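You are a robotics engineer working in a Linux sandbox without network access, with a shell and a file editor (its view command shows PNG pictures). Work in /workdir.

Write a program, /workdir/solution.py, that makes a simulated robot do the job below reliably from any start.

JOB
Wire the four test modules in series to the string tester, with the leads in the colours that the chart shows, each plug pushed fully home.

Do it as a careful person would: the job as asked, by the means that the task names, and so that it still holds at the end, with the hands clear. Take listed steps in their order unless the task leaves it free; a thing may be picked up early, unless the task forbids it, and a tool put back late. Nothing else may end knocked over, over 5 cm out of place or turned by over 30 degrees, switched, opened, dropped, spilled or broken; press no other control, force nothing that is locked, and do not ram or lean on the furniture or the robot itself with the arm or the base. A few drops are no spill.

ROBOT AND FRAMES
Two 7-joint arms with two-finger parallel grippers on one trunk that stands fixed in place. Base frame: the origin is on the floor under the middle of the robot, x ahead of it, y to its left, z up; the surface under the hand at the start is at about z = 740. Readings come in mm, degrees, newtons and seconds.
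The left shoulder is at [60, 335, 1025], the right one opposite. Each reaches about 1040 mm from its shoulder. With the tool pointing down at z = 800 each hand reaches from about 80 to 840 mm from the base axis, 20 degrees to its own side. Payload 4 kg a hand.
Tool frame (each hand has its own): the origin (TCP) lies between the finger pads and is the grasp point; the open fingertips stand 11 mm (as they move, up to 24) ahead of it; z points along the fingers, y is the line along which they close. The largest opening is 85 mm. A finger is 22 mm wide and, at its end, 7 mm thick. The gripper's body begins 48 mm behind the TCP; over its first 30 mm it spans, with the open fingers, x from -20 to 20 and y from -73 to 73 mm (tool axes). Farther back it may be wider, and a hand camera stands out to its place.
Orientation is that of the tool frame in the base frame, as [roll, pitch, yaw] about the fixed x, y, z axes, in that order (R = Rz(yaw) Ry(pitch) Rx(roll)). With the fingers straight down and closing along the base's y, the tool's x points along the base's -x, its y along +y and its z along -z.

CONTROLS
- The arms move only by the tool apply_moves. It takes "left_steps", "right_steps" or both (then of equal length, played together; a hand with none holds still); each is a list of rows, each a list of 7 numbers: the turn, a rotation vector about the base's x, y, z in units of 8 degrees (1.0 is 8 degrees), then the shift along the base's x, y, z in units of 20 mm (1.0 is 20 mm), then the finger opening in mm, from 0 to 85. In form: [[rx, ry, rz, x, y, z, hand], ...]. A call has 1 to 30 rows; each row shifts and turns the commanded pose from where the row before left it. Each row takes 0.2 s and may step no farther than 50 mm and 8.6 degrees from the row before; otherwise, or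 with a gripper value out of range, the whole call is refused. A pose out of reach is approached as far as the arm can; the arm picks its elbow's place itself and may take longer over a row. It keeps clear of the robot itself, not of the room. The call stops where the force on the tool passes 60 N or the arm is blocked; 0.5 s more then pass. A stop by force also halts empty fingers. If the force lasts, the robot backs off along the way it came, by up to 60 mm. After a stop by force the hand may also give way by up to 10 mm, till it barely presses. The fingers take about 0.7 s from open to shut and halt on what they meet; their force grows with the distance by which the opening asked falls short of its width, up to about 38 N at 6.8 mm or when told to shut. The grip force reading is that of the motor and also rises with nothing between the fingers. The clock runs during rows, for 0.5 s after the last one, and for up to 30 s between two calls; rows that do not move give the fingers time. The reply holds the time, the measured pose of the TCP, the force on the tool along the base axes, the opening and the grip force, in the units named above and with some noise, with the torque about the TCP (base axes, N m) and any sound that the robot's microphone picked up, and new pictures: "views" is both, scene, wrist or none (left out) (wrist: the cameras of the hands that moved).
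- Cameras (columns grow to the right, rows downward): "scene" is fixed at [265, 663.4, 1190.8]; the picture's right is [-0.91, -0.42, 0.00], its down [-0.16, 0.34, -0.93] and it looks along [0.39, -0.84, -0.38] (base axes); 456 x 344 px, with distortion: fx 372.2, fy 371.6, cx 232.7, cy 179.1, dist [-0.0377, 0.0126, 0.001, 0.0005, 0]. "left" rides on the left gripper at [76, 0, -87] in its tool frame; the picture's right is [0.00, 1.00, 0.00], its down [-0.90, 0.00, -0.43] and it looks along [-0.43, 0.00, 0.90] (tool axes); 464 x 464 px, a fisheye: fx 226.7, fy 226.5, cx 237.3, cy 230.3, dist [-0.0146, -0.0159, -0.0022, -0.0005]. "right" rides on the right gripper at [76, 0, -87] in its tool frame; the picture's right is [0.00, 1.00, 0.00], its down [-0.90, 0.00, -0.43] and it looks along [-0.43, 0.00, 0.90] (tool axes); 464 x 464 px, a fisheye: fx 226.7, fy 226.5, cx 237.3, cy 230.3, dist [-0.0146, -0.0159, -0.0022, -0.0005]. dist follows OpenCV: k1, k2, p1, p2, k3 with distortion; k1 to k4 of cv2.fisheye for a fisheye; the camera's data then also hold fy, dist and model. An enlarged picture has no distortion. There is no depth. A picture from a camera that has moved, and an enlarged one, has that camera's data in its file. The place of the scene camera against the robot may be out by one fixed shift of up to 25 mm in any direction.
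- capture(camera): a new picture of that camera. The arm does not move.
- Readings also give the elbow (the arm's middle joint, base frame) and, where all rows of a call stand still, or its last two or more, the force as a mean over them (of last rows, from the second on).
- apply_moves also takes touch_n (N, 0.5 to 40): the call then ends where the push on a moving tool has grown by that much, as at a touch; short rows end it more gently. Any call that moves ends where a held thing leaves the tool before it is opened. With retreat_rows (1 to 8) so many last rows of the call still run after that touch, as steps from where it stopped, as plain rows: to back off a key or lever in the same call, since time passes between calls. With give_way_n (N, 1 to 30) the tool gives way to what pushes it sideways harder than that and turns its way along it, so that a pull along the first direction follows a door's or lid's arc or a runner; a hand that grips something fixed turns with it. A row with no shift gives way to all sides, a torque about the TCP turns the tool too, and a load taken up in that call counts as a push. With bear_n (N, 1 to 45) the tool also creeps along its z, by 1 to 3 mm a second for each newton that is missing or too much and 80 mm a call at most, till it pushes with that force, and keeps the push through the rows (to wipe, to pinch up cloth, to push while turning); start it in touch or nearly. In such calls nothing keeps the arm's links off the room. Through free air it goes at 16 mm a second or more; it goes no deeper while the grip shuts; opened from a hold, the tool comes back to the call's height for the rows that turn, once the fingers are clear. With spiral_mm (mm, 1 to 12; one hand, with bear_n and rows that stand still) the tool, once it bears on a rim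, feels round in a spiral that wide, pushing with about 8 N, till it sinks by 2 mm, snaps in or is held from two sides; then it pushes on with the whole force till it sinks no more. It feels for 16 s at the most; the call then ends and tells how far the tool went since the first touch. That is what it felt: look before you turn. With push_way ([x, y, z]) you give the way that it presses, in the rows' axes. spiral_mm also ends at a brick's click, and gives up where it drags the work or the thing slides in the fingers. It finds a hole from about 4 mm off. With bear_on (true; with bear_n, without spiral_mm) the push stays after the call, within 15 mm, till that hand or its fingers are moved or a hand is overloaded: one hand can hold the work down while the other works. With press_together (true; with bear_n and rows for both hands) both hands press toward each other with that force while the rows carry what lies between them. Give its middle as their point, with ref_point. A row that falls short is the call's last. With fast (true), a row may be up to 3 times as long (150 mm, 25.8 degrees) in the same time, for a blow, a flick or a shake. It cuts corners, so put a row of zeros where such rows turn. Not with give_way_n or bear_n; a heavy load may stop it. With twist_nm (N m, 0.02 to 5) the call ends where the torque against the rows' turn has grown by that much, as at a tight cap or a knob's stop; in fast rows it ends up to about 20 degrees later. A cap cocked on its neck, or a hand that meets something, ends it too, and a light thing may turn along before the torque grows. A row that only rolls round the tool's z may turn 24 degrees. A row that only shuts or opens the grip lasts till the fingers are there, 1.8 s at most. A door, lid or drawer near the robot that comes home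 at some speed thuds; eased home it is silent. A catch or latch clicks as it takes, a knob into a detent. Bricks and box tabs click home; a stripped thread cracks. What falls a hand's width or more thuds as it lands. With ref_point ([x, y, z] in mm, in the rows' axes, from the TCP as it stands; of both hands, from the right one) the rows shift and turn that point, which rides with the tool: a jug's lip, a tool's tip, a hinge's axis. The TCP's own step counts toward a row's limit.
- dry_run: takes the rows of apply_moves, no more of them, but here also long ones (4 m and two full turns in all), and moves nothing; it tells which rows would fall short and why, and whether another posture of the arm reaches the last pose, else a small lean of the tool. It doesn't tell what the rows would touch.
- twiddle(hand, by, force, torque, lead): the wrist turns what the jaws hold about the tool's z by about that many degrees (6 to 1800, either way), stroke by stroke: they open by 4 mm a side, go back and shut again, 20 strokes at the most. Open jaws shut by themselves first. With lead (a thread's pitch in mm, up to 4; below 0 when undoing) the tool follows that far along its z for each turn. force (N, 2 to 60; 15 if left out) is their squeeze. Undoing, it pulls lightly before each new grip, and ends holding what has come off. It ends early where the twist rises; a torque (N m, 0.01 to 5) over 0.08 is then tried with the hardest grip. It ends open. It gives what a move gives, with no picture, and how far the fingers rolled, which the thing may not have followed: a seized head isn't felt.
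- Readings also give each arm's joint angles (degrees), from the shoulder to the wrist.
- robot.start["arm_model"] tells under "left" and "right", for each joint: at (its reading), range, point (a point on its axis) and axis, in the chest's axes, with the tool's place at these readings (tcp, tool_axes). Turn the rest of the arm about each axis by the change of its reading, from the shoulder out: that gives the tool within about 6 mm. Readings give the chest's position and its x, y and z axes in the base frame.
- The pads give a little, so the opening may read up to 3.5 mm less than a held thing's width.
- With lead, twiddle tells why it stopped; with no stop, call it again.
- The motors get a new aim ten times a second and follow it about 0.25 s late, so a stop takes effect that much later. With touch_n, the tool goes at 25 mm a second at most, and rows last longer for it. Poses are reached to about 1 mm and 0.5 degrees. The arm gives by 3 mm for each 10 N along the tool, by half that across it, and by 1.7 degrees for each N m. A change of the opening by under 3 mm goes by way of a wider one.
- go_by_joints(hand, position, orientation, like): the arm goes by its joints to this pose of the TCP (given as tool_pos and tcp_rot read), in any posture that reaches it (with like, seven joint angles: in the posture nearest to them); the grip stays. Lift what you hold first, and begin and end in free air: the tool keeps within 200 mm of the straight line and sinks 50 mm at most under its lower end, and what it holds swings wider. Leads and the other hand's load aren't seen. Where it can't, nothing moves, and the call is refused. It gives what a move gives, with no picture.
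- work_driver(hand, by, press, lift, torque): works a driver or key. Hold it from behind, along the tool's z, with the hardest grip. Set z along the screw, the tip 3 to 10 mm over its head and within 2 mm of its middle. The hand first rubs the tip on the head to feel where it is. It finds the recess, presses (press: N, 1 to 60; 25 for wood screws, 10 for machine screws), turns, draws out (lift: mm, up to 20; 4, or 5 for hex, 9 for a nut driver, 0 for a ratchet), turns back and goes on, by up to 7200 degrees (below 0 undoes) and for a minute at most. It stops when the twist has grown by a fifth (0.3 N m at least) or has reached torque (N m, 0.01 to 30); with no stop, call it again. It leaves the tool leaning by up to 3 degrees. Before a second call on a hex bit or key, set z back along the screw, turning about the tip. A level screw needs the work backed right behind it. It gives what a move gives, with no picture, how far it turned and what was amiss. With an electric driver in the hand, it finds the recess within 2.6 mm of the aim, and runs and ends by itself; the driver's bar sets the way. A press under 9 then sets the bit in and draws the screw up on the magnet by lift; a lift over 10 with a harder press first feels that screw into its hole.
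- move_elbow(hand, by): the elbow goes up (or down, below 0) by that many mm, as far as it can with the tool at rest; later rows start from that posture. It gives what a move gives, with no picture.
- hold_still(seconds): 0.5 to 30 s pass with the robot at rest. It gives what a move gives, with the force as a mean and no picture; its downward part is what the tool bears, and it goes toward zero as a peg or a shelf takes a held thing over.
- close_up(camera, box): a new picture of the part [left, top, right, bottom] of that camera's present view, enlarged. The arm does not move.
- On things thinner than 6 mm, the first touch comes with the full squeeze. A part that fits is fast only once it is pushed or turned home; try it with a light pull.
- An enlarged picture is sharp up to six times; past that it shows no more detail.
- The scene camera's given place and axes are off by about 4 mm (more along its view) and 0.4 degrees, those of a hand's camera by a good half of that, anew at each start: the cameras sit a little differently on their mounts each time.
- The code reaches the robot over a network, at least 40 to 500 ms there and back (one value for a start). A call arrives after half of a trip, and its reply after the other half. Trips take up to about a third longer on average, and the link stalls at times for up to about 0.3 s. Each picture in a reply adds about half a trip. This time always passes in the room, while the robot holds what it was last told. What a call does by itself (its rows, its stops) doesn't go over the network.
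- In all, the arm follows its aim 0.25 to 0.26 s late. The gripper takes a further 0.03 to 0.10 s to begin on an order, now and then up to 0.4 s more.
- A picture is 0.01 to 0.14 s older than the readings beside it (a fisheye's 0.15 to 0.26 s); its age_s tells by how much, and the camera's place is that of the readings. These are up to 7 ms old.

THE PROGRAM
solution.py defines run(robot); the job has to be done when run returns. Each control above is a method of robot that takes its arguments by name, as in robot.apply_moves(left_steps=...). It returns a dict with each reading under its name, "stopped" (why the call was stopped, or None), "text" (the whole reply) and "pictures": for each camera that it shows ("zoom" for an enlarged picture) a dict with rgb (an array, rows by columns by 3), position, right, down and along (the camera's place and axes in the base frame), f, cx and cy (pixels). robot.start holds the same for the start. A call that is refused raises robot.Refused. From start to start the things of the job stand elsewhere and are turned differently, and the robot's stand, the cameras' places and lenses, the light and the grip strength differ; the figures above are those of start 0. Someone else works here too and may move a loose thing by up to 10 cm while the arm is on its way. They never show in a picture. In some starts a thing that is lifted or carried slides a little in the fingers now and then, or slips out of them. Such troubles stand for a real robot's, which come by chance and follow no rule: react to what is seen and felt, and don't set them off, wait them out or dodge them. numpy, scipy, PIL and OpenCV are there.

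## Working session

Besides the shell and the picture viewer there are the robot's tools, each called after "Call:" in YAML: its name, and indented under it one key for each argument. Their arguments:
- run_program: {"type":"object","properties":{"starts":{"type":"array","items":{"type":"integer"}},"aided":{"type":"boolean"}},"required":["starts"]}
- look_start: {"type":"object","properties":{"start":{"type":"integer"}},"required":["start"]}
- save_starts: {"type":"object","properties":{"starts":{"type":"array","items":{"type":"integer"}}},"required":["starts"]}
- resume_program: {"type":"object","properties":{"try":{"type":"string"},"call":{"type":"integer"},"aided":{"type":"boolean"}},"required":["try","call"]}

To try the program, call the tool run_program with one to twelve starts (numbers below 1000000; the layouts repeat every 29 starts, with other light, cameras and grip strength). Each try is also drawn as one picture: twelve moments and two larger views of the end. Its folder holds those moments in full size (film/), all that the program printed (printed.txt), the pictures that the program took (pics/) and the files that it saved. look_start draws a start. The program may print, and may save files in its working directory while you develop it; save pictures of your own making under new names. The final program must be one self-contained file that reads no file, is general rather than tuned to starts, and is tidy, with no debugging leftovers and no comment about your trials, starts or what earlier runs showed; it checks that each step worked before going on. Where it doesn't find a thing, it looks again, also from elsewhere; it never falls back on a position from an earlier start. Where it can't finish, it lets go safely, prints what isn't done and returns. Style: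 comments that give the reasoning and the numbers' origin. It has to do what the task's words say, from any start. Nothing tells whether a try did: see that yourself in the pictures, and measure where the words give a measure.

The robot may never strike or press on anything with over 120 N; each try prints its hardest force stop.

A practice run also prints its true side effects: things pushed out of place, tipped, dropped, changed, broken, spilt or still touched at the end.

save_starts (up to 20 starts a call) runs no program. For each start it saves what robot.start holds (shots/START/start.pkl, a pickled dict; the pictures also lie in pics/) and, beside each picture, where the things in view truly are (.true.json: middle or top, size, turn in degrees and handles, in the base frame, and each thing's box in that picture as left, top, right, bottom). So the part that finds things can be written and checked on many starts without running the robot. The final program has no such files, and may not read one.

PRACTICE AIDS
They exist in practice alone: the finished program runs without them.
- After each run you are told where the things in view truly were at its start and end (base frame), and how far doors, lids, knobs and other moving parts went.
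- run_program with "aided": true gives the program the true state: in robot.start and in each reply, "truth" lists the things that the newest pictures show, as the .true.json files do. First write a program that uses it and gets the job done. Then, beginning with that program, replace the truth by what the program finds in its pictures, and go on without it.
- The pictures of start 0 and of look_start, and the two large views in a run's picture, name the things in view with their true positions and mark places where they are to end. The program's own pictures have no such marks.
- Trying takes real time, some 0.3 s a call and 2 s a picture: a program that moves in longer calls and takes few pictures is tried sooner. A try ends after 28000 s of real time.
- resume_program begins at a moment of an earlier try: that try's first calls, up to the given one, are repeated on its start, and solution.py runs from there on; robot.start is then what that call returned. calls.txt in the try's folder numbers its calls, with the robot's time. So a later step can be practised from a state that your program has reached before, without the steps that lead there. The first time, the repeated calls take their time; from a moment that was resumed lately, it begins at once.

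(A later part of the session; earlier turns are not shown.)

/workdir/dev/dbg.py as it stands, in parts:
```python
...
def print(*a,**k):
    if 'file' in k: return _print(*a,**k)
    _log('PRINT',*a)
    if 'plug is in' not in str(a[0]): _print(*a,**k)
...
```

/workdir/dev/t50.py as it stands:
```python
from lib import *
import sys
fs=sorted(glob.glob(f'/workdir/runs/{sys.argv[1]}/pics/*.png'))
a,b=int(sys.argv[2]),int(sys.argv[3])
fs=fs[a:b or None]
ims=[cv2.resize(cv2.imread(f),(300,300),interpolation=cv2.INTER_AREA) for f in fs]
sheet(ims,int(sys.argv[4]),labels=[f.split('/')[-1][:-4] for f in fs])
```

```bash
cd /workdir && sed -n 1168,1625p solution.py
```

```text
    def close_on(hand, grasp):
        """Comes down gently on a grasp and shuts the fingers."""
        hand.must_go(raised(grasp, 18))
        hand.go(grasp + [*(hand.aim.at - hand.pose.at), 0, 0], touch_n=8)
        if hand.pose.at[2] > grasp[2] + 2.5:        # the arm is good to 1.5 mm; a cable is 4 mm thick
            raise Failed("the fingers came down on something")
        hand.grip(0)

    def pick(self, plan):
        """Looks at the plug from close by and grips it.  Gives the plan as it stands then."""
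        hand, views, way = plan.hand, [plan.plug.view], [raised(plan.look, 40)]
        for _ in range(3):
            hand.must_go(*way, plan.look, rest=SETTLE)
            view = hand.zoom(plan.plug.pose.at, 45)
            plug = measure_plug(views + [view], plan.plug, self.rig.bench)
            if plug.score < 0.88 and views:     # the two views disagree: it may have been moved
                plug = best_of([plug, measure_plug([view], plan.plug, self.rig.bench)])
            if plug.score < 0.5:
                raise Failed("the plug is no longer where it was seen")
            moved, plug.view, views, way = apart(plug, plan.plug), view, [], []
            plan = self.deepest_plan(hand, plug, plan.socket, plan.angle, plan.grasp[3], plan.skew)
            if plan is None:
                raise Failed("there is no room for the fingers")
            if moved < 0.5:
                break
        self.close_on(hand, plan.grasp)
        if not 13.2 < hand.width < 17.2:        # 14 mm across its faces and 16.5 across its edges
            raise Failed(f"the fingers shut to {hand.width:.1f} mm, which is not a plug")
        return plan

    def cable_across(self, hand, socket, colours):
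        """The way (x, y) in which to sweep a cable off a socket; None if none is seen to cross it."""
        hole, ring = self.rig.sockets[socket], circle(DISC_RADIUS + 2.2, 48)    # inside the lettering
        crossings = ring[covered([hand.zoom(hole, 30)], hole + ring, colours), :2]
        if len(crossings) < 3:
            return None
        across = np.linalg.svd(crossings - crossings.mean(0))[2][1]
        if abs(across @ crossings.mean(0)) > HALF_WIDTH + 3.5:      # it passes outside the plug's corners
            return None
        # Square to the cable, and towards the unit's front or its nearer side.
        return across * np.sign(across @ [-1, 0.6 * self.rig.outer_side(socket)])

    @staticmethod
    def lift(hand):
        """Slowly and straight up, which is the only way that a plug comes out of a socket."""
        hand.must_go(raised(hand.stance, 45), touch_n=35)

    def look_in_hand(self, plan, held):
        """Lifts the plug and gives its pose in the tool frame, which was `held` when last known."""
        hand = plan.hand
        self.lift(hand)
        if hand.width < 8:
            raise Failed("the plug has slipped out")
        hand.must_go(plan.show, touch_n=TAUT)
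        expected = hand.pose @ held
        view = hand.zoom(expected.place([[TIP, 0, 0], [BOOT_END, 0, 0]]), 12)
        plug = measure_held(view, plan.plug.colour, expected, hand.width)
        held = hand.pose.inverse() @ plug.pose
        # With its axis over 5 mm past the pads' ends it is held by its rounded edge, and a push frees it.
        shallow = held.place([-5, 0, 0])[2] > 28.5
        tipped = held.axes[:, 0] @ plan.held.axes[:, 0] < np.cos(np.radians(20))
        if plug.score < 0.5 or shallow or tipped or self.rig.clearance([plan.seated(held)]) < 0:
            raise Failed("the plug does not sit well in the fingers")
        return held

    def sweep(self, plan, held, way):
        """Slides the held plug's pin past the hole and so ploughs a cable off the socket.  It has to
        touch the unit, for at a height of 2 mm it rides over a cable."""
        hand, over = plan.hand, raised(plan.seated(held), TIP - FRONT)
        # Over the unit's front or side edge, which keeps the cable from springing back; any other
        # way only so far that the fingers stay short of the panel and of the next plug.
        end = np.clip(80 * np.array([*way, 0.0]), [-48, -46, 0], [17, 46, 0])
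        if end[1] * self.rig.outer_side(plan.socket) < 0 or self.rig.clearance([over + [*end, 0, 0]]) < 2:
            end[1] = np.clip(end[1], -17, 17)
        # It passes behind the hole rather than in front, as that is where a cable comes down.
        begin, beside = -16 * unit(end), 6 * np.cross(UP, unit(end)) * (-1 if end[1] > 0 else 1)
        start = over + [*(begin + beside), 0, 0]
        hand.must_go(raised(start, 29), raised(start, 6))
        hand.go(raised(start, -3), touch_n=2)
        # Sliding takes up to 5 N; much more would lever the plug out of the fingers.
        hand.play([[0, 0, 0, *((end - begin) / 20 / 12), 0]] * 12, bear_n=2, push_way=[0, 0, -1], touch_n=9)

    def clear_socket(self, plan, held, way):
        """Sweeps the socket that way, and again while a cable is seen on it (but for one of the held
        plug's colour, as its own may hang in that view).  Gives the plug's pose in the hand."""
        for _ in range(3):
            if way is not None:
                self.sweep(plan, held, way)
                held = self.look_in_hand(plan, held)
                way = self.cable_across(plan.hand, plan.socket, set(COLOURS) - {plan.plug.colour})
        return held

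    @staticmethod
    def press(hand, **options):
        """Pushes straight down and tells whether a plug snapped in; 20 N is enough for that."""
        hand.play([[0] * 7] * 3, bear_n=20, push_way=[0, 0, -1], **options)
        return "snap" in hand.reply["text"]

    def push_in(self, plan, held):
        """Sets the pin over the hole and pushes.  Tells whether the plug snapped in."""
        hand, tip, hole = plan.hand, held.place([TIP, 0, 0]), self.rig.sockets[plan.socket]
        touching = raised(plan.seated(held), TIP - FRONT)
        hand.must_go(raised(touching, 29), raised(touching, 5), rest=1)
        # The arm stops up to 2 mm from its aim, but its reading is right.
        for height in (3.5, 2.5):
            miss = hole + height * UP - hand.pose.place(tip)
            if np.hypot(*miss[:2]) > 0.4:
                hand.must_go(hand.stance + [*miss, 0, 0], rest=1)
        # The spiral covers what the pictures may be out by.
        if self.press(hand, spiral_mm=4, ref_point=(hand.pose.axes @ tip).tolist()):
            return True
        # With the pin in, it takes a cable at the plug's edge for a rim and never pushes fully.
        return hand.pose.place(tip)[2] < hole[2] - 8 and self.press(hand)

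    def proud(self, view, socket, colour):
        """By how much a plug stands out of its socket in a view; None if none is made out."""
        seat = self.rig.seat(socket)
        plug = best_of(fit_outline([view], colour, seat.shifted(out * UP), [3, 0.4, 0.4, 0.3, 0.02, 0.02],
                                   [3, 2, 1, 1], roll) for out in (0, 6) for roll in (0, 0.5, -0.5))
        return plug.pose.at[2] - seat.at[2] if plug.score > 0.45 else None

    def let_go(self, plan):
        """Lets go of a plug that has snapped in and tells whether it is home; if not, takes it again."""
        hand, grasp = plan.hand, plan.hand.stance
        back, away = plan.way_out(grasp)
        hand.grip(OPEN)
        hand.go(back, rest=SETTLE)
        view = hand.zoom(self.rig.sockets[plan.socket] + 22 * UP, 35)
        if (self.proud(view, plan.socket, plan.plug.colour) or 0) < HOME:
            self.leave(hand, away)
            return True
        hand.must_go(*plan.way_in(grasp)[1:], touch_n=TAUT)
        hand.grip(0)
        return False

    def insert(self, plan, held, cable):
        """Pushes the held plug in, lets go and sees that it is home.  If it is not, it is drawn out
        again and the socket is swept.  If that does not help, it is laid down."""
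        hand, socket, outer = plan.hand, plan.socket, self.rig.outer_side(plan.socket)
        try:
            for guess in (None, (-1, 0), (0, outer), (-0.7, -0.7 * outer)):
                held = self.look_in_hand(plan, held)
                if guess:
                    cable = self.cable_across(hand, socket, COLOURS)
                held = self.clear_socket(plan, held, guess if cable is None else cable)
                if self.push_in(plan, held) and self.let_go(plan):
                    return
            self.lift(hand)
            raise Failed("the plug does not go home")
        except Failed:
            if 8 < hand.width < OPEN - 3:
                hand.go(plan.lifted, touch_n=TAUT)
                hand.go(plan.grasp, touch_n=4)
            raise

    def stands_out(self, socket, colour):
        """The least by which a plug stands out of a socket in up to three views, as a cable may hang
        in the way; infinite if the socket is empty, and None if the plug is too hidden to measure."""
        hole, outs = self.rig.sockets[socket], []
        hand = self.nearer_first(hole[1])[0]
        for swing in (0, 20, -20):
            where = viewpoint(hole + 22 * UP, 360 + swing, -50, 260)
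            self.get_ready(hand, None, [where])
            hand.travel(where)
            view = hand.zoom(hole + 22 * UP, 40)
            out = self.proud(view, socket, colour)
            if out is not None:
                outs.append(out)
                if out < HOME:
                    break
            elif vacant(view, self.rig.seat(socket)):
                return np.inf
        return min(outs, default=None)

    def put_in(self, plan, held, cable):
        """As insert; but a plug that stayed in the socket when it was to be drawn out counts as in.
        The last inspection sees whether it is home."""
        try:
            self.insert(plan, held, cable)
        except Failed:
            self.withdraw(plan.hand)
            if self.stands_out(plan.socket, plan.plug.colour) == np.inf:
                raise

    def wire(self, plan, posture):
        """Takes a loose plug to its socket."""
        hand = plan.hand
        cable = self.cable_across(self.nearer_first(plan.home[1])[0], plan.socket, COLOURS)
        self.get_ready(hand, posture, plan.route())
        plan = self.pick(plan)
        # The fingers centre the plug and square it up as they shut.
        lay = hand.pose.inverse() @ plan.plug.pose
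        held = Pose(lay.at * [1, 0, 1], frame_along(lay.axes[:, 0] * [1, 0, 1], plan.held.axes[:, 2]))
        self.put_in(plan, held, cable)

    # ------------------------------------------------------------------------------ awkward plugs

    def mess(self, lead, spot):
        """How bad a place on the bench is for laying a plug of a lead.  A lead that is in at one end
        is not to be pulled tight."""
        x, y, _ = self.rig.row.local(spot)
        if not (-250 < x < -95 and abs(y) < 370):
            return np.inf
        pull = sum(max(0, np.linalg.norm(spot - self.rig.sockets[socket]) - CABLE[lead.colour] + 90)
                   for socket in lead.sockets if socket in self.rig.seated)
        around = spot + np.vstack([circle(radius, 24) for radius in (8, 16, 24, 32, 40)]) - 5 * UP
        return covered(self.views, around).mean() + pull / 100

    def clear_spots(self, lead, plug):
        """The two best places on the open bench near a plug, with how bad each is.  The way there
        should be bare too, or the plug takes along what it crosses."""
        spots, start = [], plug.pose.at * [1, 1, 0] + (self.rig.bench + HALF_WIDTH) * UP
        for shift in np.vstack([circle(radius, 16) for radius in (45, 75, 110, 180)]):
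            way = start - 5 * UP + np.arange(12, np.linalg.norm(shift), 2)[:, None] * unit(shift)
            trouble = len(way) / 1000 + covered(self.views, way).sum() / 50
            spots.append((self.mess(lead, start + shift) + trouble, start + shift))
        return sorted(spots, key=lambda spot: spot[0])[:2]

    def look_closely(self, plug):
        """The plug as two views show it, the second from straight over it."""
        hand = self.nearer_first(plug.pose.at[1])[0]
        where = viewpoint(plug.pose.at, 360, -13, 240)
        self.get_ready(hand, None, [where])
        hand.travel(where)
        view = hand.zoom(plug.pose.at, 70)
        self.views += [view, hand.look()]
        hand.travel(post(self.rig.row, hand))
        plug = measure_plug([plug.view, view], plug, self.rig.bench)
        if plug.score < 0.5:
            raise Failed("the plug is no longer where it was seen")
        return plug

    def ways_aside(self, plug, spot):
        """Ways to get a plug to a spot: (how awkward, where to grip, where to let go).  Any grip
        will do for that: on its body, its boot, its pin or its cable."""
        bearing, pitch = angles_of(plug.pose.axes[:, 0])
        swing = np.clip(90 - bearing % 180, -60, 60)        # a plug along the row is easy to take
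        for along, flip, lean in itertools.product((-2, -27, 24, -44), (180, 0), (0, -20, 20, -40, 40)):
            point, heading = plug.pose.place([along, 0, 0]), nearest_turn(bearing + flip, 360)
            sink = 4.5 - 9 * abs(np.sin(np.radians(lean)))      # of the fingertips' middle, past the axis
            grasp = stance(point - sink * UP - 23 * hand_axes(heading, lean)[:, 2], heading, lean)
            level = heading + swing, np.clip(lean + (-pitch if flip else pitch), -30, 30)
            gripped = spot + along * pitched(bearing + swing, 0)
            down = gripped - hand_axes(*level) @ pose_of(grasp).local(point)
            yield (abs(along) + abs(lean)) / 100, grasp, stance(down, *level)
        shift, trail = (spot - plug.pose.at) * [1, 1, 0], follow_cable(self.views, plug, self.rig.bench)
        for (length, point, bearing), flip in itertools.product(trail, (180, 0)):
            # The plug trails behind, so the hand has to go farther by about that length.
            grasp = stance(point + 22.5 * UP, nearest_turn(bearing + flip, 360), 0)
            yield 0.3 + length / 200, grasp, grasp + [*(shift + 0.8 * length * unit(shift) + 3 * UP), 0, 0]

    def shift_lead(self, grasp, down):
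        """Grips a lead at one stance and lets it go at another.  Tells whether a hand could."""
        carry = [raised(grasp, 30), raised(down, max(30, grasp[2] + 30 - down[2])), raised(down, 20)]
        route = [raised(grasp, 100), grasp, *carry, down, raised(down, 100)]
        if self.rig.clearance(between([grasp, *carry], 20)) <= 0:
            return False
        for hand in self.nearer_first(grasp[1]):
            room, posture = hand.best_posture(route)
            if room > 2:
                self.get_ready(hand, posture, route)
                hand.must_go(route[0])
                self.close_on(hand, raised(grasp, -1.5))
                if hand.width < 1:
                    raise Failed("the fingers shut on nothing")
                hand.go(*carry, touch_n=TAUT)
                hand.go(raised(hand.stance, down[2] - hand.stance[2]), touch_n=4)
                self.withdraw(hand)
                return True
        return False

    def move_aside(self, lead, plug):
        """Moves a plug that cannot be taken where it lies onto the open bench.  Gives it as it
        should lie then, or None if there is no way."""
        ways = []
        for mess, spot in self.clear_spots(lead, plug):
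            for cost, grasp, down in self.ways_aside(plug, spot):
                if self.clearance(plug, raised(grasp, 60), grasp) > 1:
                    cost += 10 * covered(self.views, footprint(grasp, grasp[2] - 22)).mean()
                    ways.append((cost + mess + abs(grasp[3] - 360) / 1000, grasp, down, spot))
        ways.sort(key=lambda way: way[0])
        # What has failed here before is passed over.
        for _, grasp, down, spot in ways[6 * max(0, self.failures_at(plug) - 2):][:16]:
            if self.shift_lead(grasp, down):
                return Plug(plug.colour, Pose(spot, np.eye(3)), 0.0)
        return None

    def plan_from(self, socket):
        """A plan for the plug that is in a socket.  With no bench under it, the fingers can take a
        deeper bite.  If it is drawn out and will not go back, it is laid down 130 mm in front."""
        hole = self.rig.sockets[socket]
        hand = self.nearer_first(hole[1])[0]
        lay = Pose(hole + [-130, 0, HALF_WIDTH - BOX_HEIGHT], frame_along([0, hand.outward, 0]))
        return Plan(self.rig, hand, Plug(self.rig.seated[socket], lay, 0.0), socket, 66, 9, 360, 0)

    def reach_in(self, plan, grasp, *onward):
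        """Takes the open fingers round a plug in its socket, in a posture with room to go onward."""
        hand, way_in = plan.hand, plan.way_in(grasp)
        route = [*way_in, *onward]
        hand.travel(plan.post)
        self.get_ready(hand, hand.best_posture(route)[1], route)
        hand.must_go(*way_in, touch_n=TAUT)

    def back_out(self, plan):
        """Leaves a plug the way the hand came in, so that a cable under the fingers is not hooked."""
        plan.hand.grip(OPEN)
        self.leave(plan.hand, *plan.way_in(plan.hand.stance)[-2::-1])

    def in_the_way(self, socket, plug):
        """Whether the unit's other plug may be keeping this one out, with a cable yet to be untwisted.
        A black one is suspected only after a failure, as any cable's shadow can pass for it."""
        other, hand = self.rig.neighbour(socket), self.nearer_first(self.rig.sockets[socket][1])[0]
        colour = self.rig.seated.get(other)
        if colour is None or other in self.untwisted:
            return False
        return (self.failures_at(plug) > 0
                or colour != "black" and self.cable_across(hand, socket, [colour]) is not None)

    def untwist(self, socket):
        """Turns a plug in its socket, so that its cable swings off the unit and to the front.

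        Standing both plugs up twists a lead by nearly a full turn.  Its cable then leans over the
        next socket and springs back if it is pushed away.  Five strokes take out 280 degrees."""
        self.untwisted.add(socket)
        plan = self.plan_from(socket)
        hand, side = plan.hand, self.rig.outer_side(socket)
        stroke = [plan.seated(plan.held, swing * side) for swing in np.linspace(28, -28, 9)]
        self.reach_in(plan, *stroke)
        for _ in range(5):
            hand.grip(0)
            hand.go(*stroke[1:], touch_n=TAUT)      # may end early, as a square plug snaps round in the pads
            hand.grip(OPEN)
            hand.must_go(stroke[0])
        self.back_out(plan)

    def replug(self, lead, socket, out, *detour):
        """Presses home a plug that stands `out` too high.  If that fails, or if a detour is given,
        draws it from its socket, takes it on the detour and puts it in again."""
        plan = self.plan_from(socket)
        rig, hand = self.rig, plan.hand
        self.reach_in(plan, raised(plan.seated(plan.held), out), plan.show, *detour, plan.show)
        hand.grip(0)
        if not detour and self.press(hand):
            self.back_out(plan)
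            return
        del rig.seated[socket]
        lead.ends.append(plan.plug)
        if detour:
            self.lift(hand)
            hand.go(plan.show, *detour, rest=5, touch_n=TAUT)
        self.put_in(plan, plan.held, None if detour else (-1, 0))
        lead.ends.pop()
        rig.seated[socket] = lead.colour

    def fish(self, lead):
        """Gets hold of a lead's second plug when that is hidden, wedged or not known for sure: the
        first is lifted so high that the second comes to stand under it, on the open bench."""
        socket = next(socket for socket in lead.sockets if socket in self.rig.seated)
        hole = self.rig.sockets[socket]
        spots = hole + grid((-220, -190, -160), range(-300, 301, 30), HALF_WIDTH - BOX_HEIGHT).reshape(-1, 3)
        # Well away from the socket, so that no slack is left to fall on the plug.
        spot = min(spots, key=lambda spot: self.mess(lead, spot) - np.linalg.norm(spot - hole) / 1000)
        lead.ends = [Plug(lead.colour, Pose(spot, np.eye(3)), 0.0)]
        self.replug(lead, socket, 0, stance(spot + (CABLE[lead.colour] + 10) * UP, 360, -30))

    # ------------------------------------------------------------------------------ the whole

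    def advance(self, setbacks):
        """Puts in one more plug, or clears the way for one.  Tells whether one went in."""
        examined = {}
        for lead, sighting, socket, sockets in self.choices():
            plug = examined.setdefault(sighting, (lead, None))[1] or self.examine(sighting)
            examined[sighting] = lead, plug
            found = plug.score > 0.5 and self.failures_at(plug) < 2 and self.plan(plug, socket)
            if found and self.in_the_way(socket, plug):
                self.untwist(self.rig.neighbour(socket))
                return False
            if found:
                self.mishaps.append(plug)
                self.wire(*found)
                self.mishaps.pop()
                lead.ends.remove(sighting)
                lead.sockets, self.rig.seated[socket] = sockets, lead.colour
                return True
        begun = self.begun()
        awkward = [(self.clear_spots(lead, plug)[0][0] + self.failures_at(plug) / 5, lead, sighting, plug)
                   for sighting, (lead, plug) in examined.items()
                   if plug.score > 0.5 and not (begun and self.failures_at(plug) > 3)]
        if awkward:
            _, lead, sighting, plug = min(awkward, key=lambda option: option[0])
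            self.mishaps.append(plug)
            moved = self.move_aside(lead, self.look_closely(plug))
            if moved:
                lead.ends[lead.ends.index(sighting)] = moved
                return False
        # A plug that is not seen is first looked for from elsewhere.
        if not (begun and (examined or setbacks % 2)):
            raise Failed("the next plug was not found, or leaves no room for the fingers")
        self.fish(begun)
        return False

    def inspect(self):
        """Looks at every plug once more, since later leads may have tugged at it.  One that is not
        home is put in again, or counts as loose if it has come out.  Tells whether all were home."""
        home = True
        for socket in sorted(self.rig.seated, key=lambda socket: self.rig.sockets[socket][1]):
            lead = next(lead for lead in self.leads if socket in lead.sockets)
            out = self.stands_out(socket, lead.colour)
            if out == np.inf:
                del self.rig.seated[socket]
                lead.ends.append(None)
                return False
            if out is not None and out >= HOME:
                self.replug(lead, socket, out)
                home = False
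        return home

    def work(self):
        """Wires plug after plug, looking anew before each, until an inspection finds all ten home."""
        setbacks = inspections = 0
        while setbacks < 15 and inspections < 5:
            # After a setback the hands look from somewhere else.
            shift = ((0, 0, 0), (-50, 40, 10), (30, -50, 30))[setbacks % 3]
            try:
                if self.rig is None:
                    self.set_up(shift)
                elif not any(lead.ends for lead in self.leads):
                    inspections += 1
                    if self.inspect():
                        return
                else:
                    self.survey(shift)
                    setbacks = 0 if self.advance(setbacks) else setbacks + 1
            except Failed as failure:
                print("Trying again:", failure)
                setbacks += 1
                self.clear_off()
        raise Failed("trying again did not help")

    def clear_off(self):
        """Opens the hands that are down, which hold nothing aloft by now, and takes them away."""
        for hand in self.hands if self.rig else ():
            if hand.opening != OPEN or hand.stance[2] < self.rig.bench + 200:
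                self.withdraw(hand)

    def missing(self):
        seated = self.rig.seated if self.rig else ()
        return [f"{colour} plug in {socket}" for colour, *sockets in CHART for socket in sockets
                if socket not in seated]


def run(robot):
    job = Job(robot)
    try:
        job.work()
    except (Failed, robot.Refused) as failure:
        print(f"Stopped, as {failure}.  Not done:", ", ".join(job.missing()) or "the last check of the plugs")
    job.clear_off()
```

```bash
cd /workdir/dev && ls ../runs/046_start323/pics | grep png | tr '\n' ' ' | cut -c1-3000; echo; python3 t50.py 046_start323 62 98 6; ls ../runs/046_start323/film
```

```text
000_left.png 000_right.png 000_scene.png 003_left.png 008_right.png 011_zoom.png 013_zoom.png 016_zoom.png 018_zoom.png 022_zoom.png 025_zoom.png 027_zoom.png 030_zoom.png 033_left.png 035_right.png 036_zoom.png 037_zoom.png 038_zoom.png 042_zoom.png 050_zoom.png 059_zoom.png 062_left.png 063_right.png 064_zoom.png 065_zoom.png 068_zoom.png 075_zoom.png 084_zoom.png 087_left.png 088_right.png 089_zoom.png 090_zoom.png 091_zoom.png 095_zoom.png 102_zoom.png 110_zoom.png 114_left.png 115_right.png 116_zoom.png 117_zoom.png 118_zoom.png 119_zoom.png 121_zoom.png 129_zoom.png 137_zoom.png 139_left.png 140_right.png 141_zoom.png 143_zoom.png 144_zoom.png 145_zoom.png 149_zoom.png 157_zoom.png 164_zoom.png 168_left.png 169_right.png 170_zoom.png 171_zoom.png 174_zoom.png 181_zoom.png 186_zoom.png 189_left.png 190_right.png 191_zoom.png 192_zoom.png 193_zoom.png 196_zoom.png 202_zoom.png 210_zoom.png 213_left.png 214_right.png 215_zoom.png 217_zoom.png 218_right.png 231_left.png 232_right.png 233_zoom.png 234_zoom.png 235_zoom.png 238_zoom.png 244_zoom.png 252_zoom.png 255_left.png 256_right.png 257_zoom.png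 258_zoom.png 261_zoom.png 262_left.png 277_left.png 278_right.png 279_zoom.png 280_zoom.png 317_left.png 318_right.png 319_zoom.png 320_zoom.png 325_zoom.png 331_zoom.png 337_zoom.png 338_zoom.png 345_zoom.png 351_zoom.png 356_left.png 357_right.png 358_zoom.png 359_zoom.png 363_zoom.png 369_zoom.png 376_zoom.png 380_left.png 381_right.png 382_zoom.png 385_zoom.png 386_left.png 390_left.png 391_right.png 392_zoom.png 393_zoom.png 394_zoom.png 406_zoom.png 413_zoom.png 417_left.png 418_right.png 419_zoom.png 420_zoom.png 421_zoom.png 425_zoom.png 432_zoom.png 439_zoom.png 442_zoom.png 444_zoom.png 447_zoom.png 449_zoom.png 451_zoom.png 454_zoom.png 456_zoom.png 458_zoom.png 460_zoom.png 462_zoom.png 474_zoom.png 476_zoom.png 478_zoom.png 480_zoom.png 488_zoom.png 495_zoom.png 496_zoom.png 503_zoom.png 508_zoom.png 510_zoom.png 512_zoom.png 515_zoom.png 519_zoom.png 522_zoom.png 527_zoom.png 529_zoom.png 531_zoom.png 533_zoom.png 535_zoom.png 

00_0s.png
01_44s.png
02_81s.png
03_117s.png
04_183s.png
05_265s.png
06_385s.png
07_554s.png
08_765s.png
09_916s.png
10_1082s.png
11_1243s.png
```

View /workdir/view/a.png

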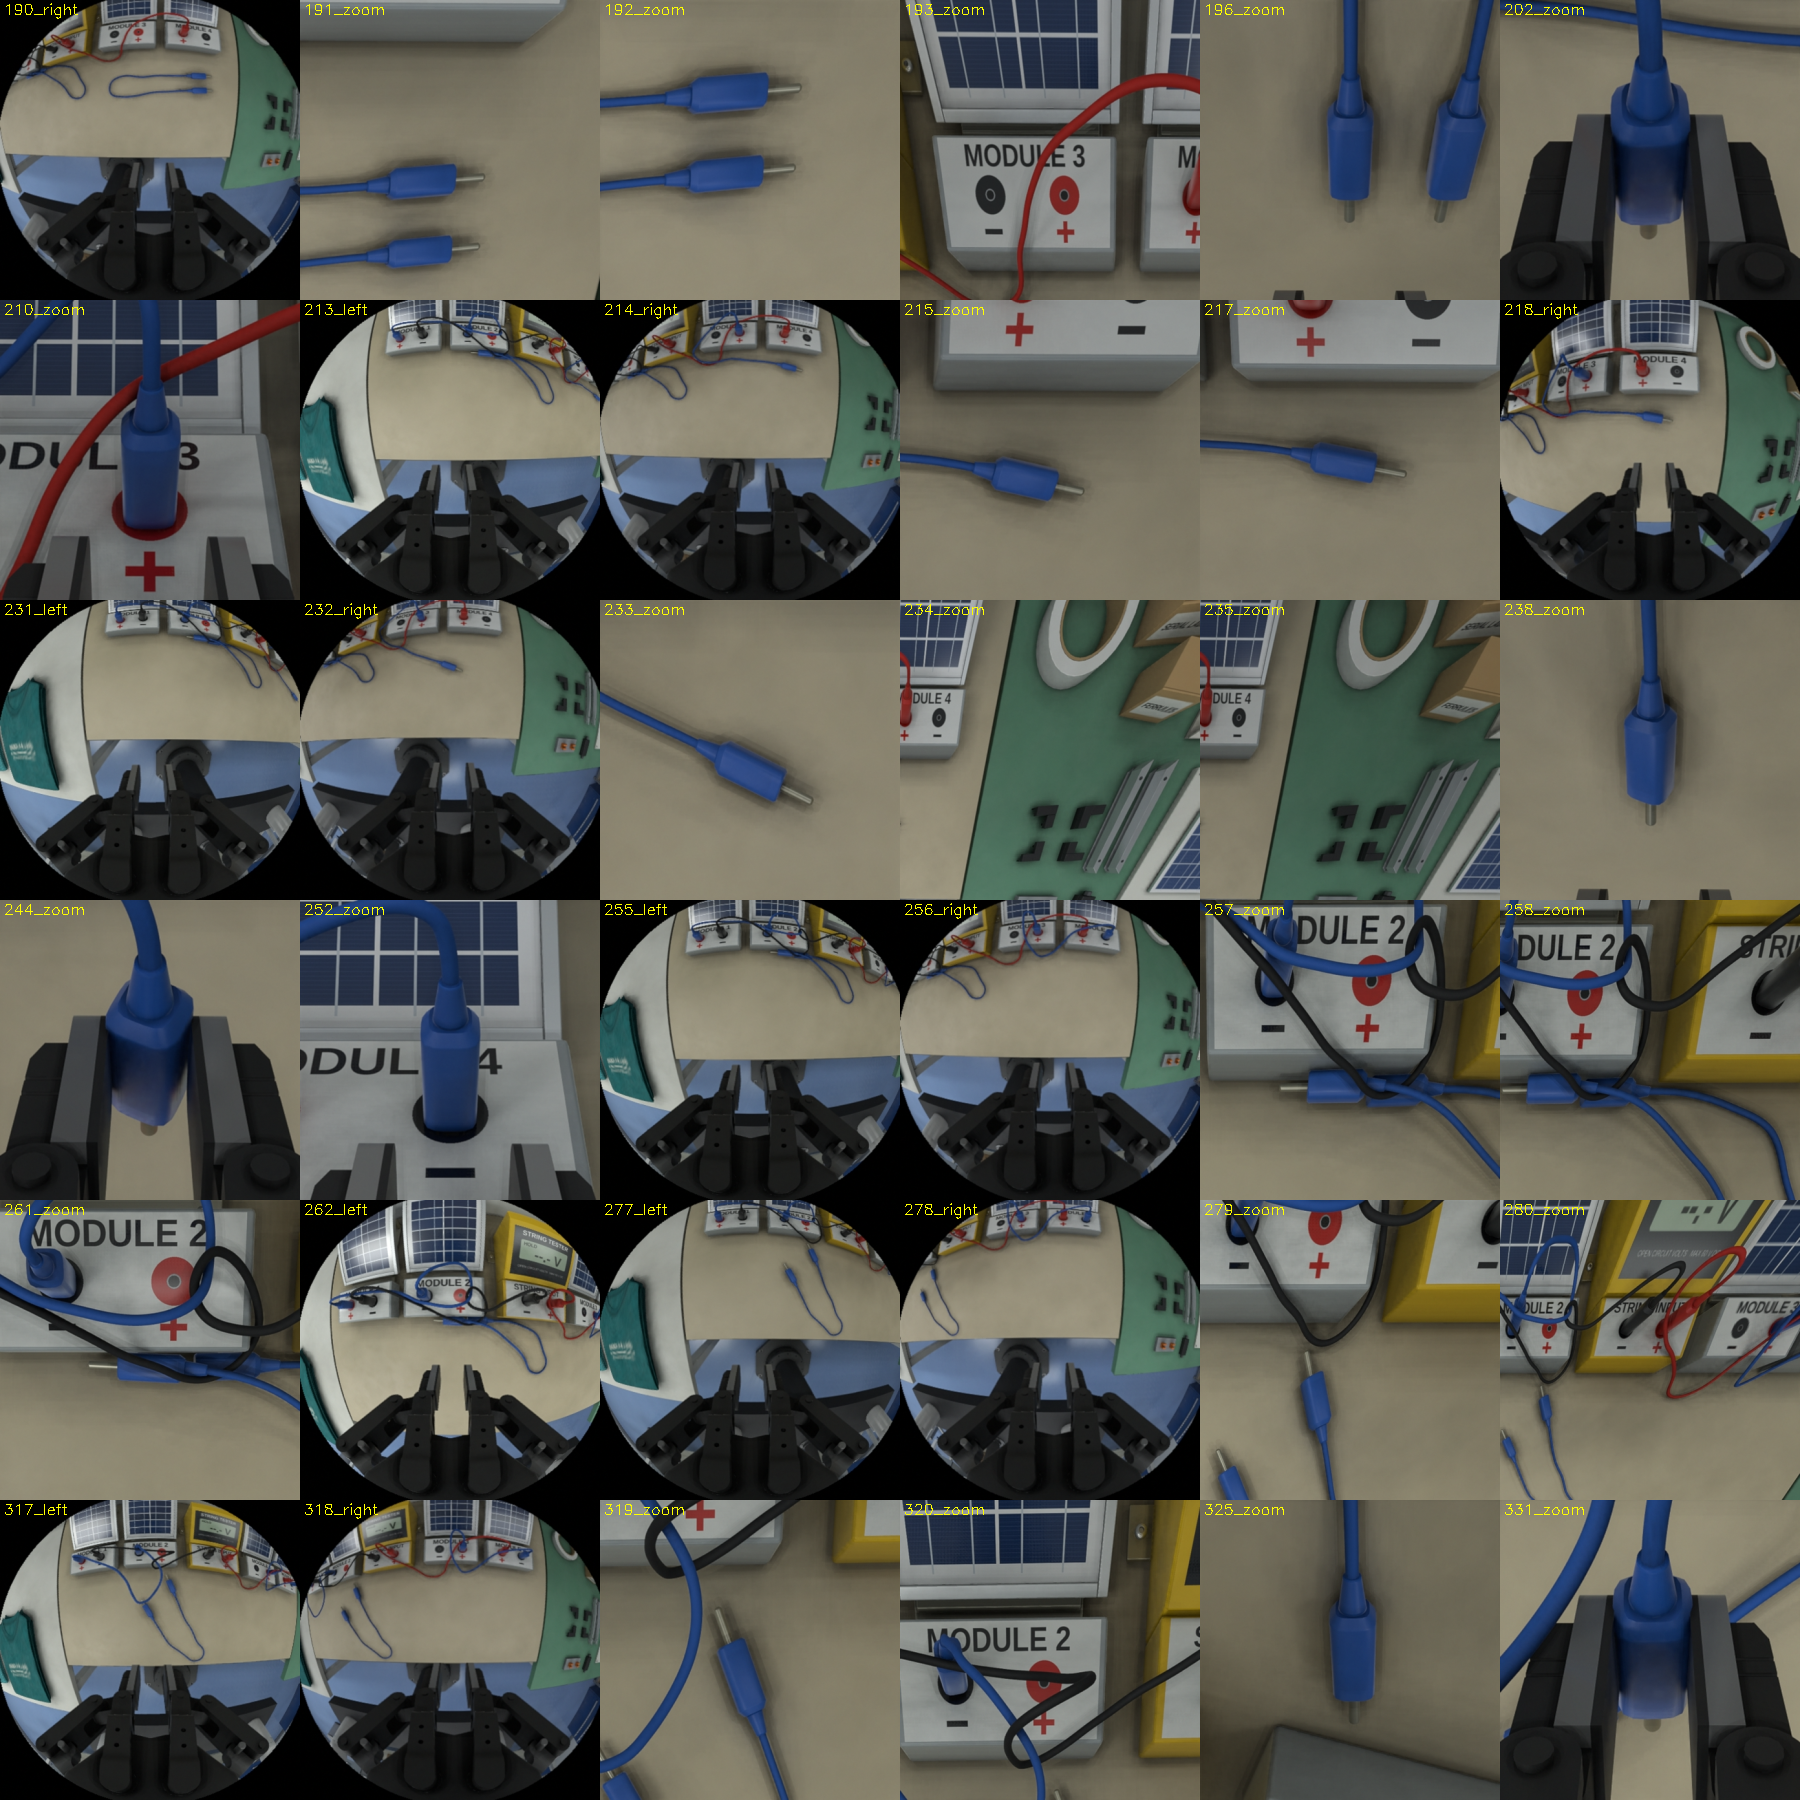

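```bash
cd /workdir && cat > solution.py <<'EOF'
def run(robot):
    print(robot.start["stopped"])
    print(robot.start["text"][:900])
    robot.capture(camera="scene")
    robot.capture(camera="left")
EOF
```

```text
(no output)
```

Call:
resume_program:
  try: "046_start323"
  call: 269

```text
start 323: the program ran to its end; ended at 652 s after 2 calls; force stops 1, the hardest at 67 N; side effects: link lead0 is still touched; picture: runs/047_start323/film.png
truly, at the start (base frame, mm): black tester lead middle [550.0, 148.0, 743.0]; black banana plug middle [461.0, 259.0, 747.0], turned 36.0 degrees; black banana plug middle [495.0, 282.0, 747.0], turned 42.0 degrees; red tester lead middle [525.0, -225.0, 743.0]; red banana plug middle [491.0, -365.0, 747.0], turned 127.0 degrees; red banana plug middle [533.0, -369.0, 747.0], turned 54.0 degrees; blue link lead middle [568.0, 123.0, 745.0]; blue banana plug middle [568.0, 246.0, 747.0], turned -91.0 degrees; blue banana plug middle [608.0, 238.0, 747.0], turned 28.0 degrees; blue link lead middle [600.0, -37.0, 743.0]; blue banana plug middle [597.0, 88.0, 747.0], turned 15.0 degrees; blue banana plug middle [639.0, 76.0, 747.0], turned 144.0 degrees; blue link lead middle [557.0, -203.0, 758.0]; blue banana plug middle [557.0, -322.0, 747.0], turned -178.0 degrees; blue banana plug middle [592.0, -318.0, 747.0], turned -158.0 degrees
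truly, at the end (base frame, mm): black tester lead middle [675.0, 149.0, 844.0]; black banana plug middle [698.0, 265.0, 790.0], turned 63.0 degrees; black banana plug middle [698.0, 20.0, 790.0], turned -16.0 degrees; red tester lead middle [683.0, -121.0, 799.0]; red banana plug middle [698.0, -275.0, 790.0], turned 179.0 degrees; red banana plug middle [698.0, -30.0, 790.0], turned 179.0 degrees; blue link lead middle [643.0, 219.0, 885.0]; blue banana plug middle [697.0, 314.0, 791.0], turned -34.0 degrees; blue banana plug middle [696.0, 175.0, 791.0], turned 97.0 degrees; blue link lead middle [490.0, 69.0, 743.0]; blue banana plug middle [562.0, 160.0, 747.0], turned 98.0 degrees; blue banana plug middle [621.0, 103.0, 747.0], turned -30.0 degrees; blue link lead middle [684.0, -219.0, 804.0]; blue banana plug middle [698.0, -185.0, 790.0], turned -179.0 degrees; blue banana plug middle [698.0, -325.0, 790.0], turned 0.0 degrees; corner cap middle [517.0, -550.0, 747.0], turned 4.0 degrees
stopped in row 5 (left hand): the force on the tool passed its limit at 67 N (the readings are from after the stop); the commanded pose is now the measured one
clock: 650.3
left_tool_pos: [598.7, 204.7, 935.2]
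left_tcp_rot: [-173.4, -11.7, 0.7]
left_force: [9.2, 1.9, -11.1]
left_ft_torque: [0.18, -0.01, 0.23]
left_opening: 21.3
left_grasp_force: 0.1
left_joint angles: [-17.0, 54.3, -75.5, 83.8, -113.9, -82.2, 117.4]
left_elbow: [380.1, 436.4, 1273.1]
right_tool_pos: [438.6, -254.8, 981.8]
right_tcp_rot: [179.8, -5.0, 0.0]
right_force: [-0.2, -0.5, 0.2]
right_ft_torque: [0.02, 0.0, -0.01]
right_opening: 22.0
right_grasp_force: 0.1
right_joint angles: [27.0, 11.1, 17.9, 107.2, -2.9, 57.3, -8.1]
right_elbow: [138.5, -297.3, 1435.6]
left joints allow a turn about the tool's z of: [60.0, -330.0]
chest position: [0.4, 0.1, 1024.9]
chest axes: [[1.0, 0.0, -0.0004], [0.0, 1.0, -0.0001], [0.0004, 0.0001, 1.0]]
stops so far: 1, the hardest at 67 N
stopped in row 5 (left hand): the force on the tool passed its limit at 67 N (the readings are from after th
```

```bash
cd /workdir && cp dev/final_v7.py solution.py && md5sum solution.py && ls runs | tail -2 && ls runs/$(ls runs | tail -1)/pics | tail
```

```text
9c57e59424cc030b9244d300bc44215b  solution.py
046_start323
047_start323
314_scene.json
314_scene.png
315_left.json
315_left.png
```

```bash
cd /workdir && md5sum solution.py dev/final_v7.py && python3 - <<'EOF'
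import cv2, numpy as np
a=cv2.imread('runs/047_start323/pics/314_scene.png'); b=cv2.imread('runs/047_start323/pics/315_left.png')
a=cv2.resize(a[40:300,80:340],(780,780),interpolation=cv2.INTER_CUBIC); b=cv2.resize(b,(780,780),interpolation=cv2.INTER_CUBIC)
cv2.imwrite('view/a.png',np.hstack([a,b]))
EOF
sed -n 1,48p solution.py
```

```text
9c57e59424cc030b9244d300bc44215b  solution.py
9c57e59424cc030b9244d300bc44215b  dev/final_v7.py
"""Wire four test modules in series to the string tester.

A plug lies flat and has to go in upright.  It is gripped with the fingers at 66 degrees to its
pin, so the hand leans 24 degrees to pick it up and 66 degrees, towards the robot, to push it in.
Held like that, the hand's own camera looks along the plug and sees both the pin and the socket.

Lengths are in mm and places in the base frame.  Sizes of the things were measured in enlarged
pictures; those of the hand and the cameras come from the robot's description.
"""
import copy
import itertools

import cv2
import numpy as np
from scipy.ndimage import map_coordinates
from scipy.optimize import least_squares
from scipy.spatial.transform import Rotation

HANDS = ("left", "right")
UP = np.array([0.0, 0.0, 1.0])

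# The wall chart: (colour of the lead, one socket, the other socket).
CHART = (("blue", "module 1 +", "module 2 -"),
         ("blue", "module 2 +", "module 3 -"),
         ("blue", "module 3 +", "module 4 -"),
         ("black", "module 1 -", "tester -"),
         ("red", "tester +", "module 4 +"))
COLOURS = ("blue", "black", "red")
CABLE = {"blue": 420.0, "black": 500.0, "red": 500.0}       # their lengths; a cable is 4 mm thick

# The units are bolted down in one row; this is how far each stands to the left of the tester.
UNITS = {"module 1": 295.0, "module 2": 155.0, "tester": 0.0, "module 3": -155.0, "module 4": -295.0}
SOCKET_PITCH = 50.0     # between the two sockets of a unit
DISC_RADIUS = 10.0      # the red (+) or black (-) disc round each hole
BOX_HEIGHT = 36.0       # of the discs above the bench
BENCH_Z = 740.0         # from the robot's description; refined from the sockets

# A plug, along its axis from its middle: the pin's tip, the body's front, the boot's end.
TIP, FRONT, BOOT_END = 30.3, 13.5, -30.5
HALF_WIDTH = 7.0        # the body is a rounded square of 14 mm
HOME = 1.3              # a picture tells a plug's height to 1 mm; a cable under it holds it up by 2
# Its parts as rings: (place on the axis, half width, exponent of the superellipse).
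PLUG_PARTS = {"body": ((FRONT, 5.8, 4), (FRONT - 1, 6.8, 4), (-16.5, 6.87, 4), (-19.5, 4.9, 4)),
              "boot": ((-19.5, 4.1, 2), (BOOT_END, 2.65, 2)),
              "pin": ((FRONT, 1.8, 2), (TIP - 1.1, 1.8, 2), (TIP, 1.0, 2)),
              "cable": ((BOOT_END, 2.3, 2), (BOOT_END - 15.0, 3.0, 2))}
```

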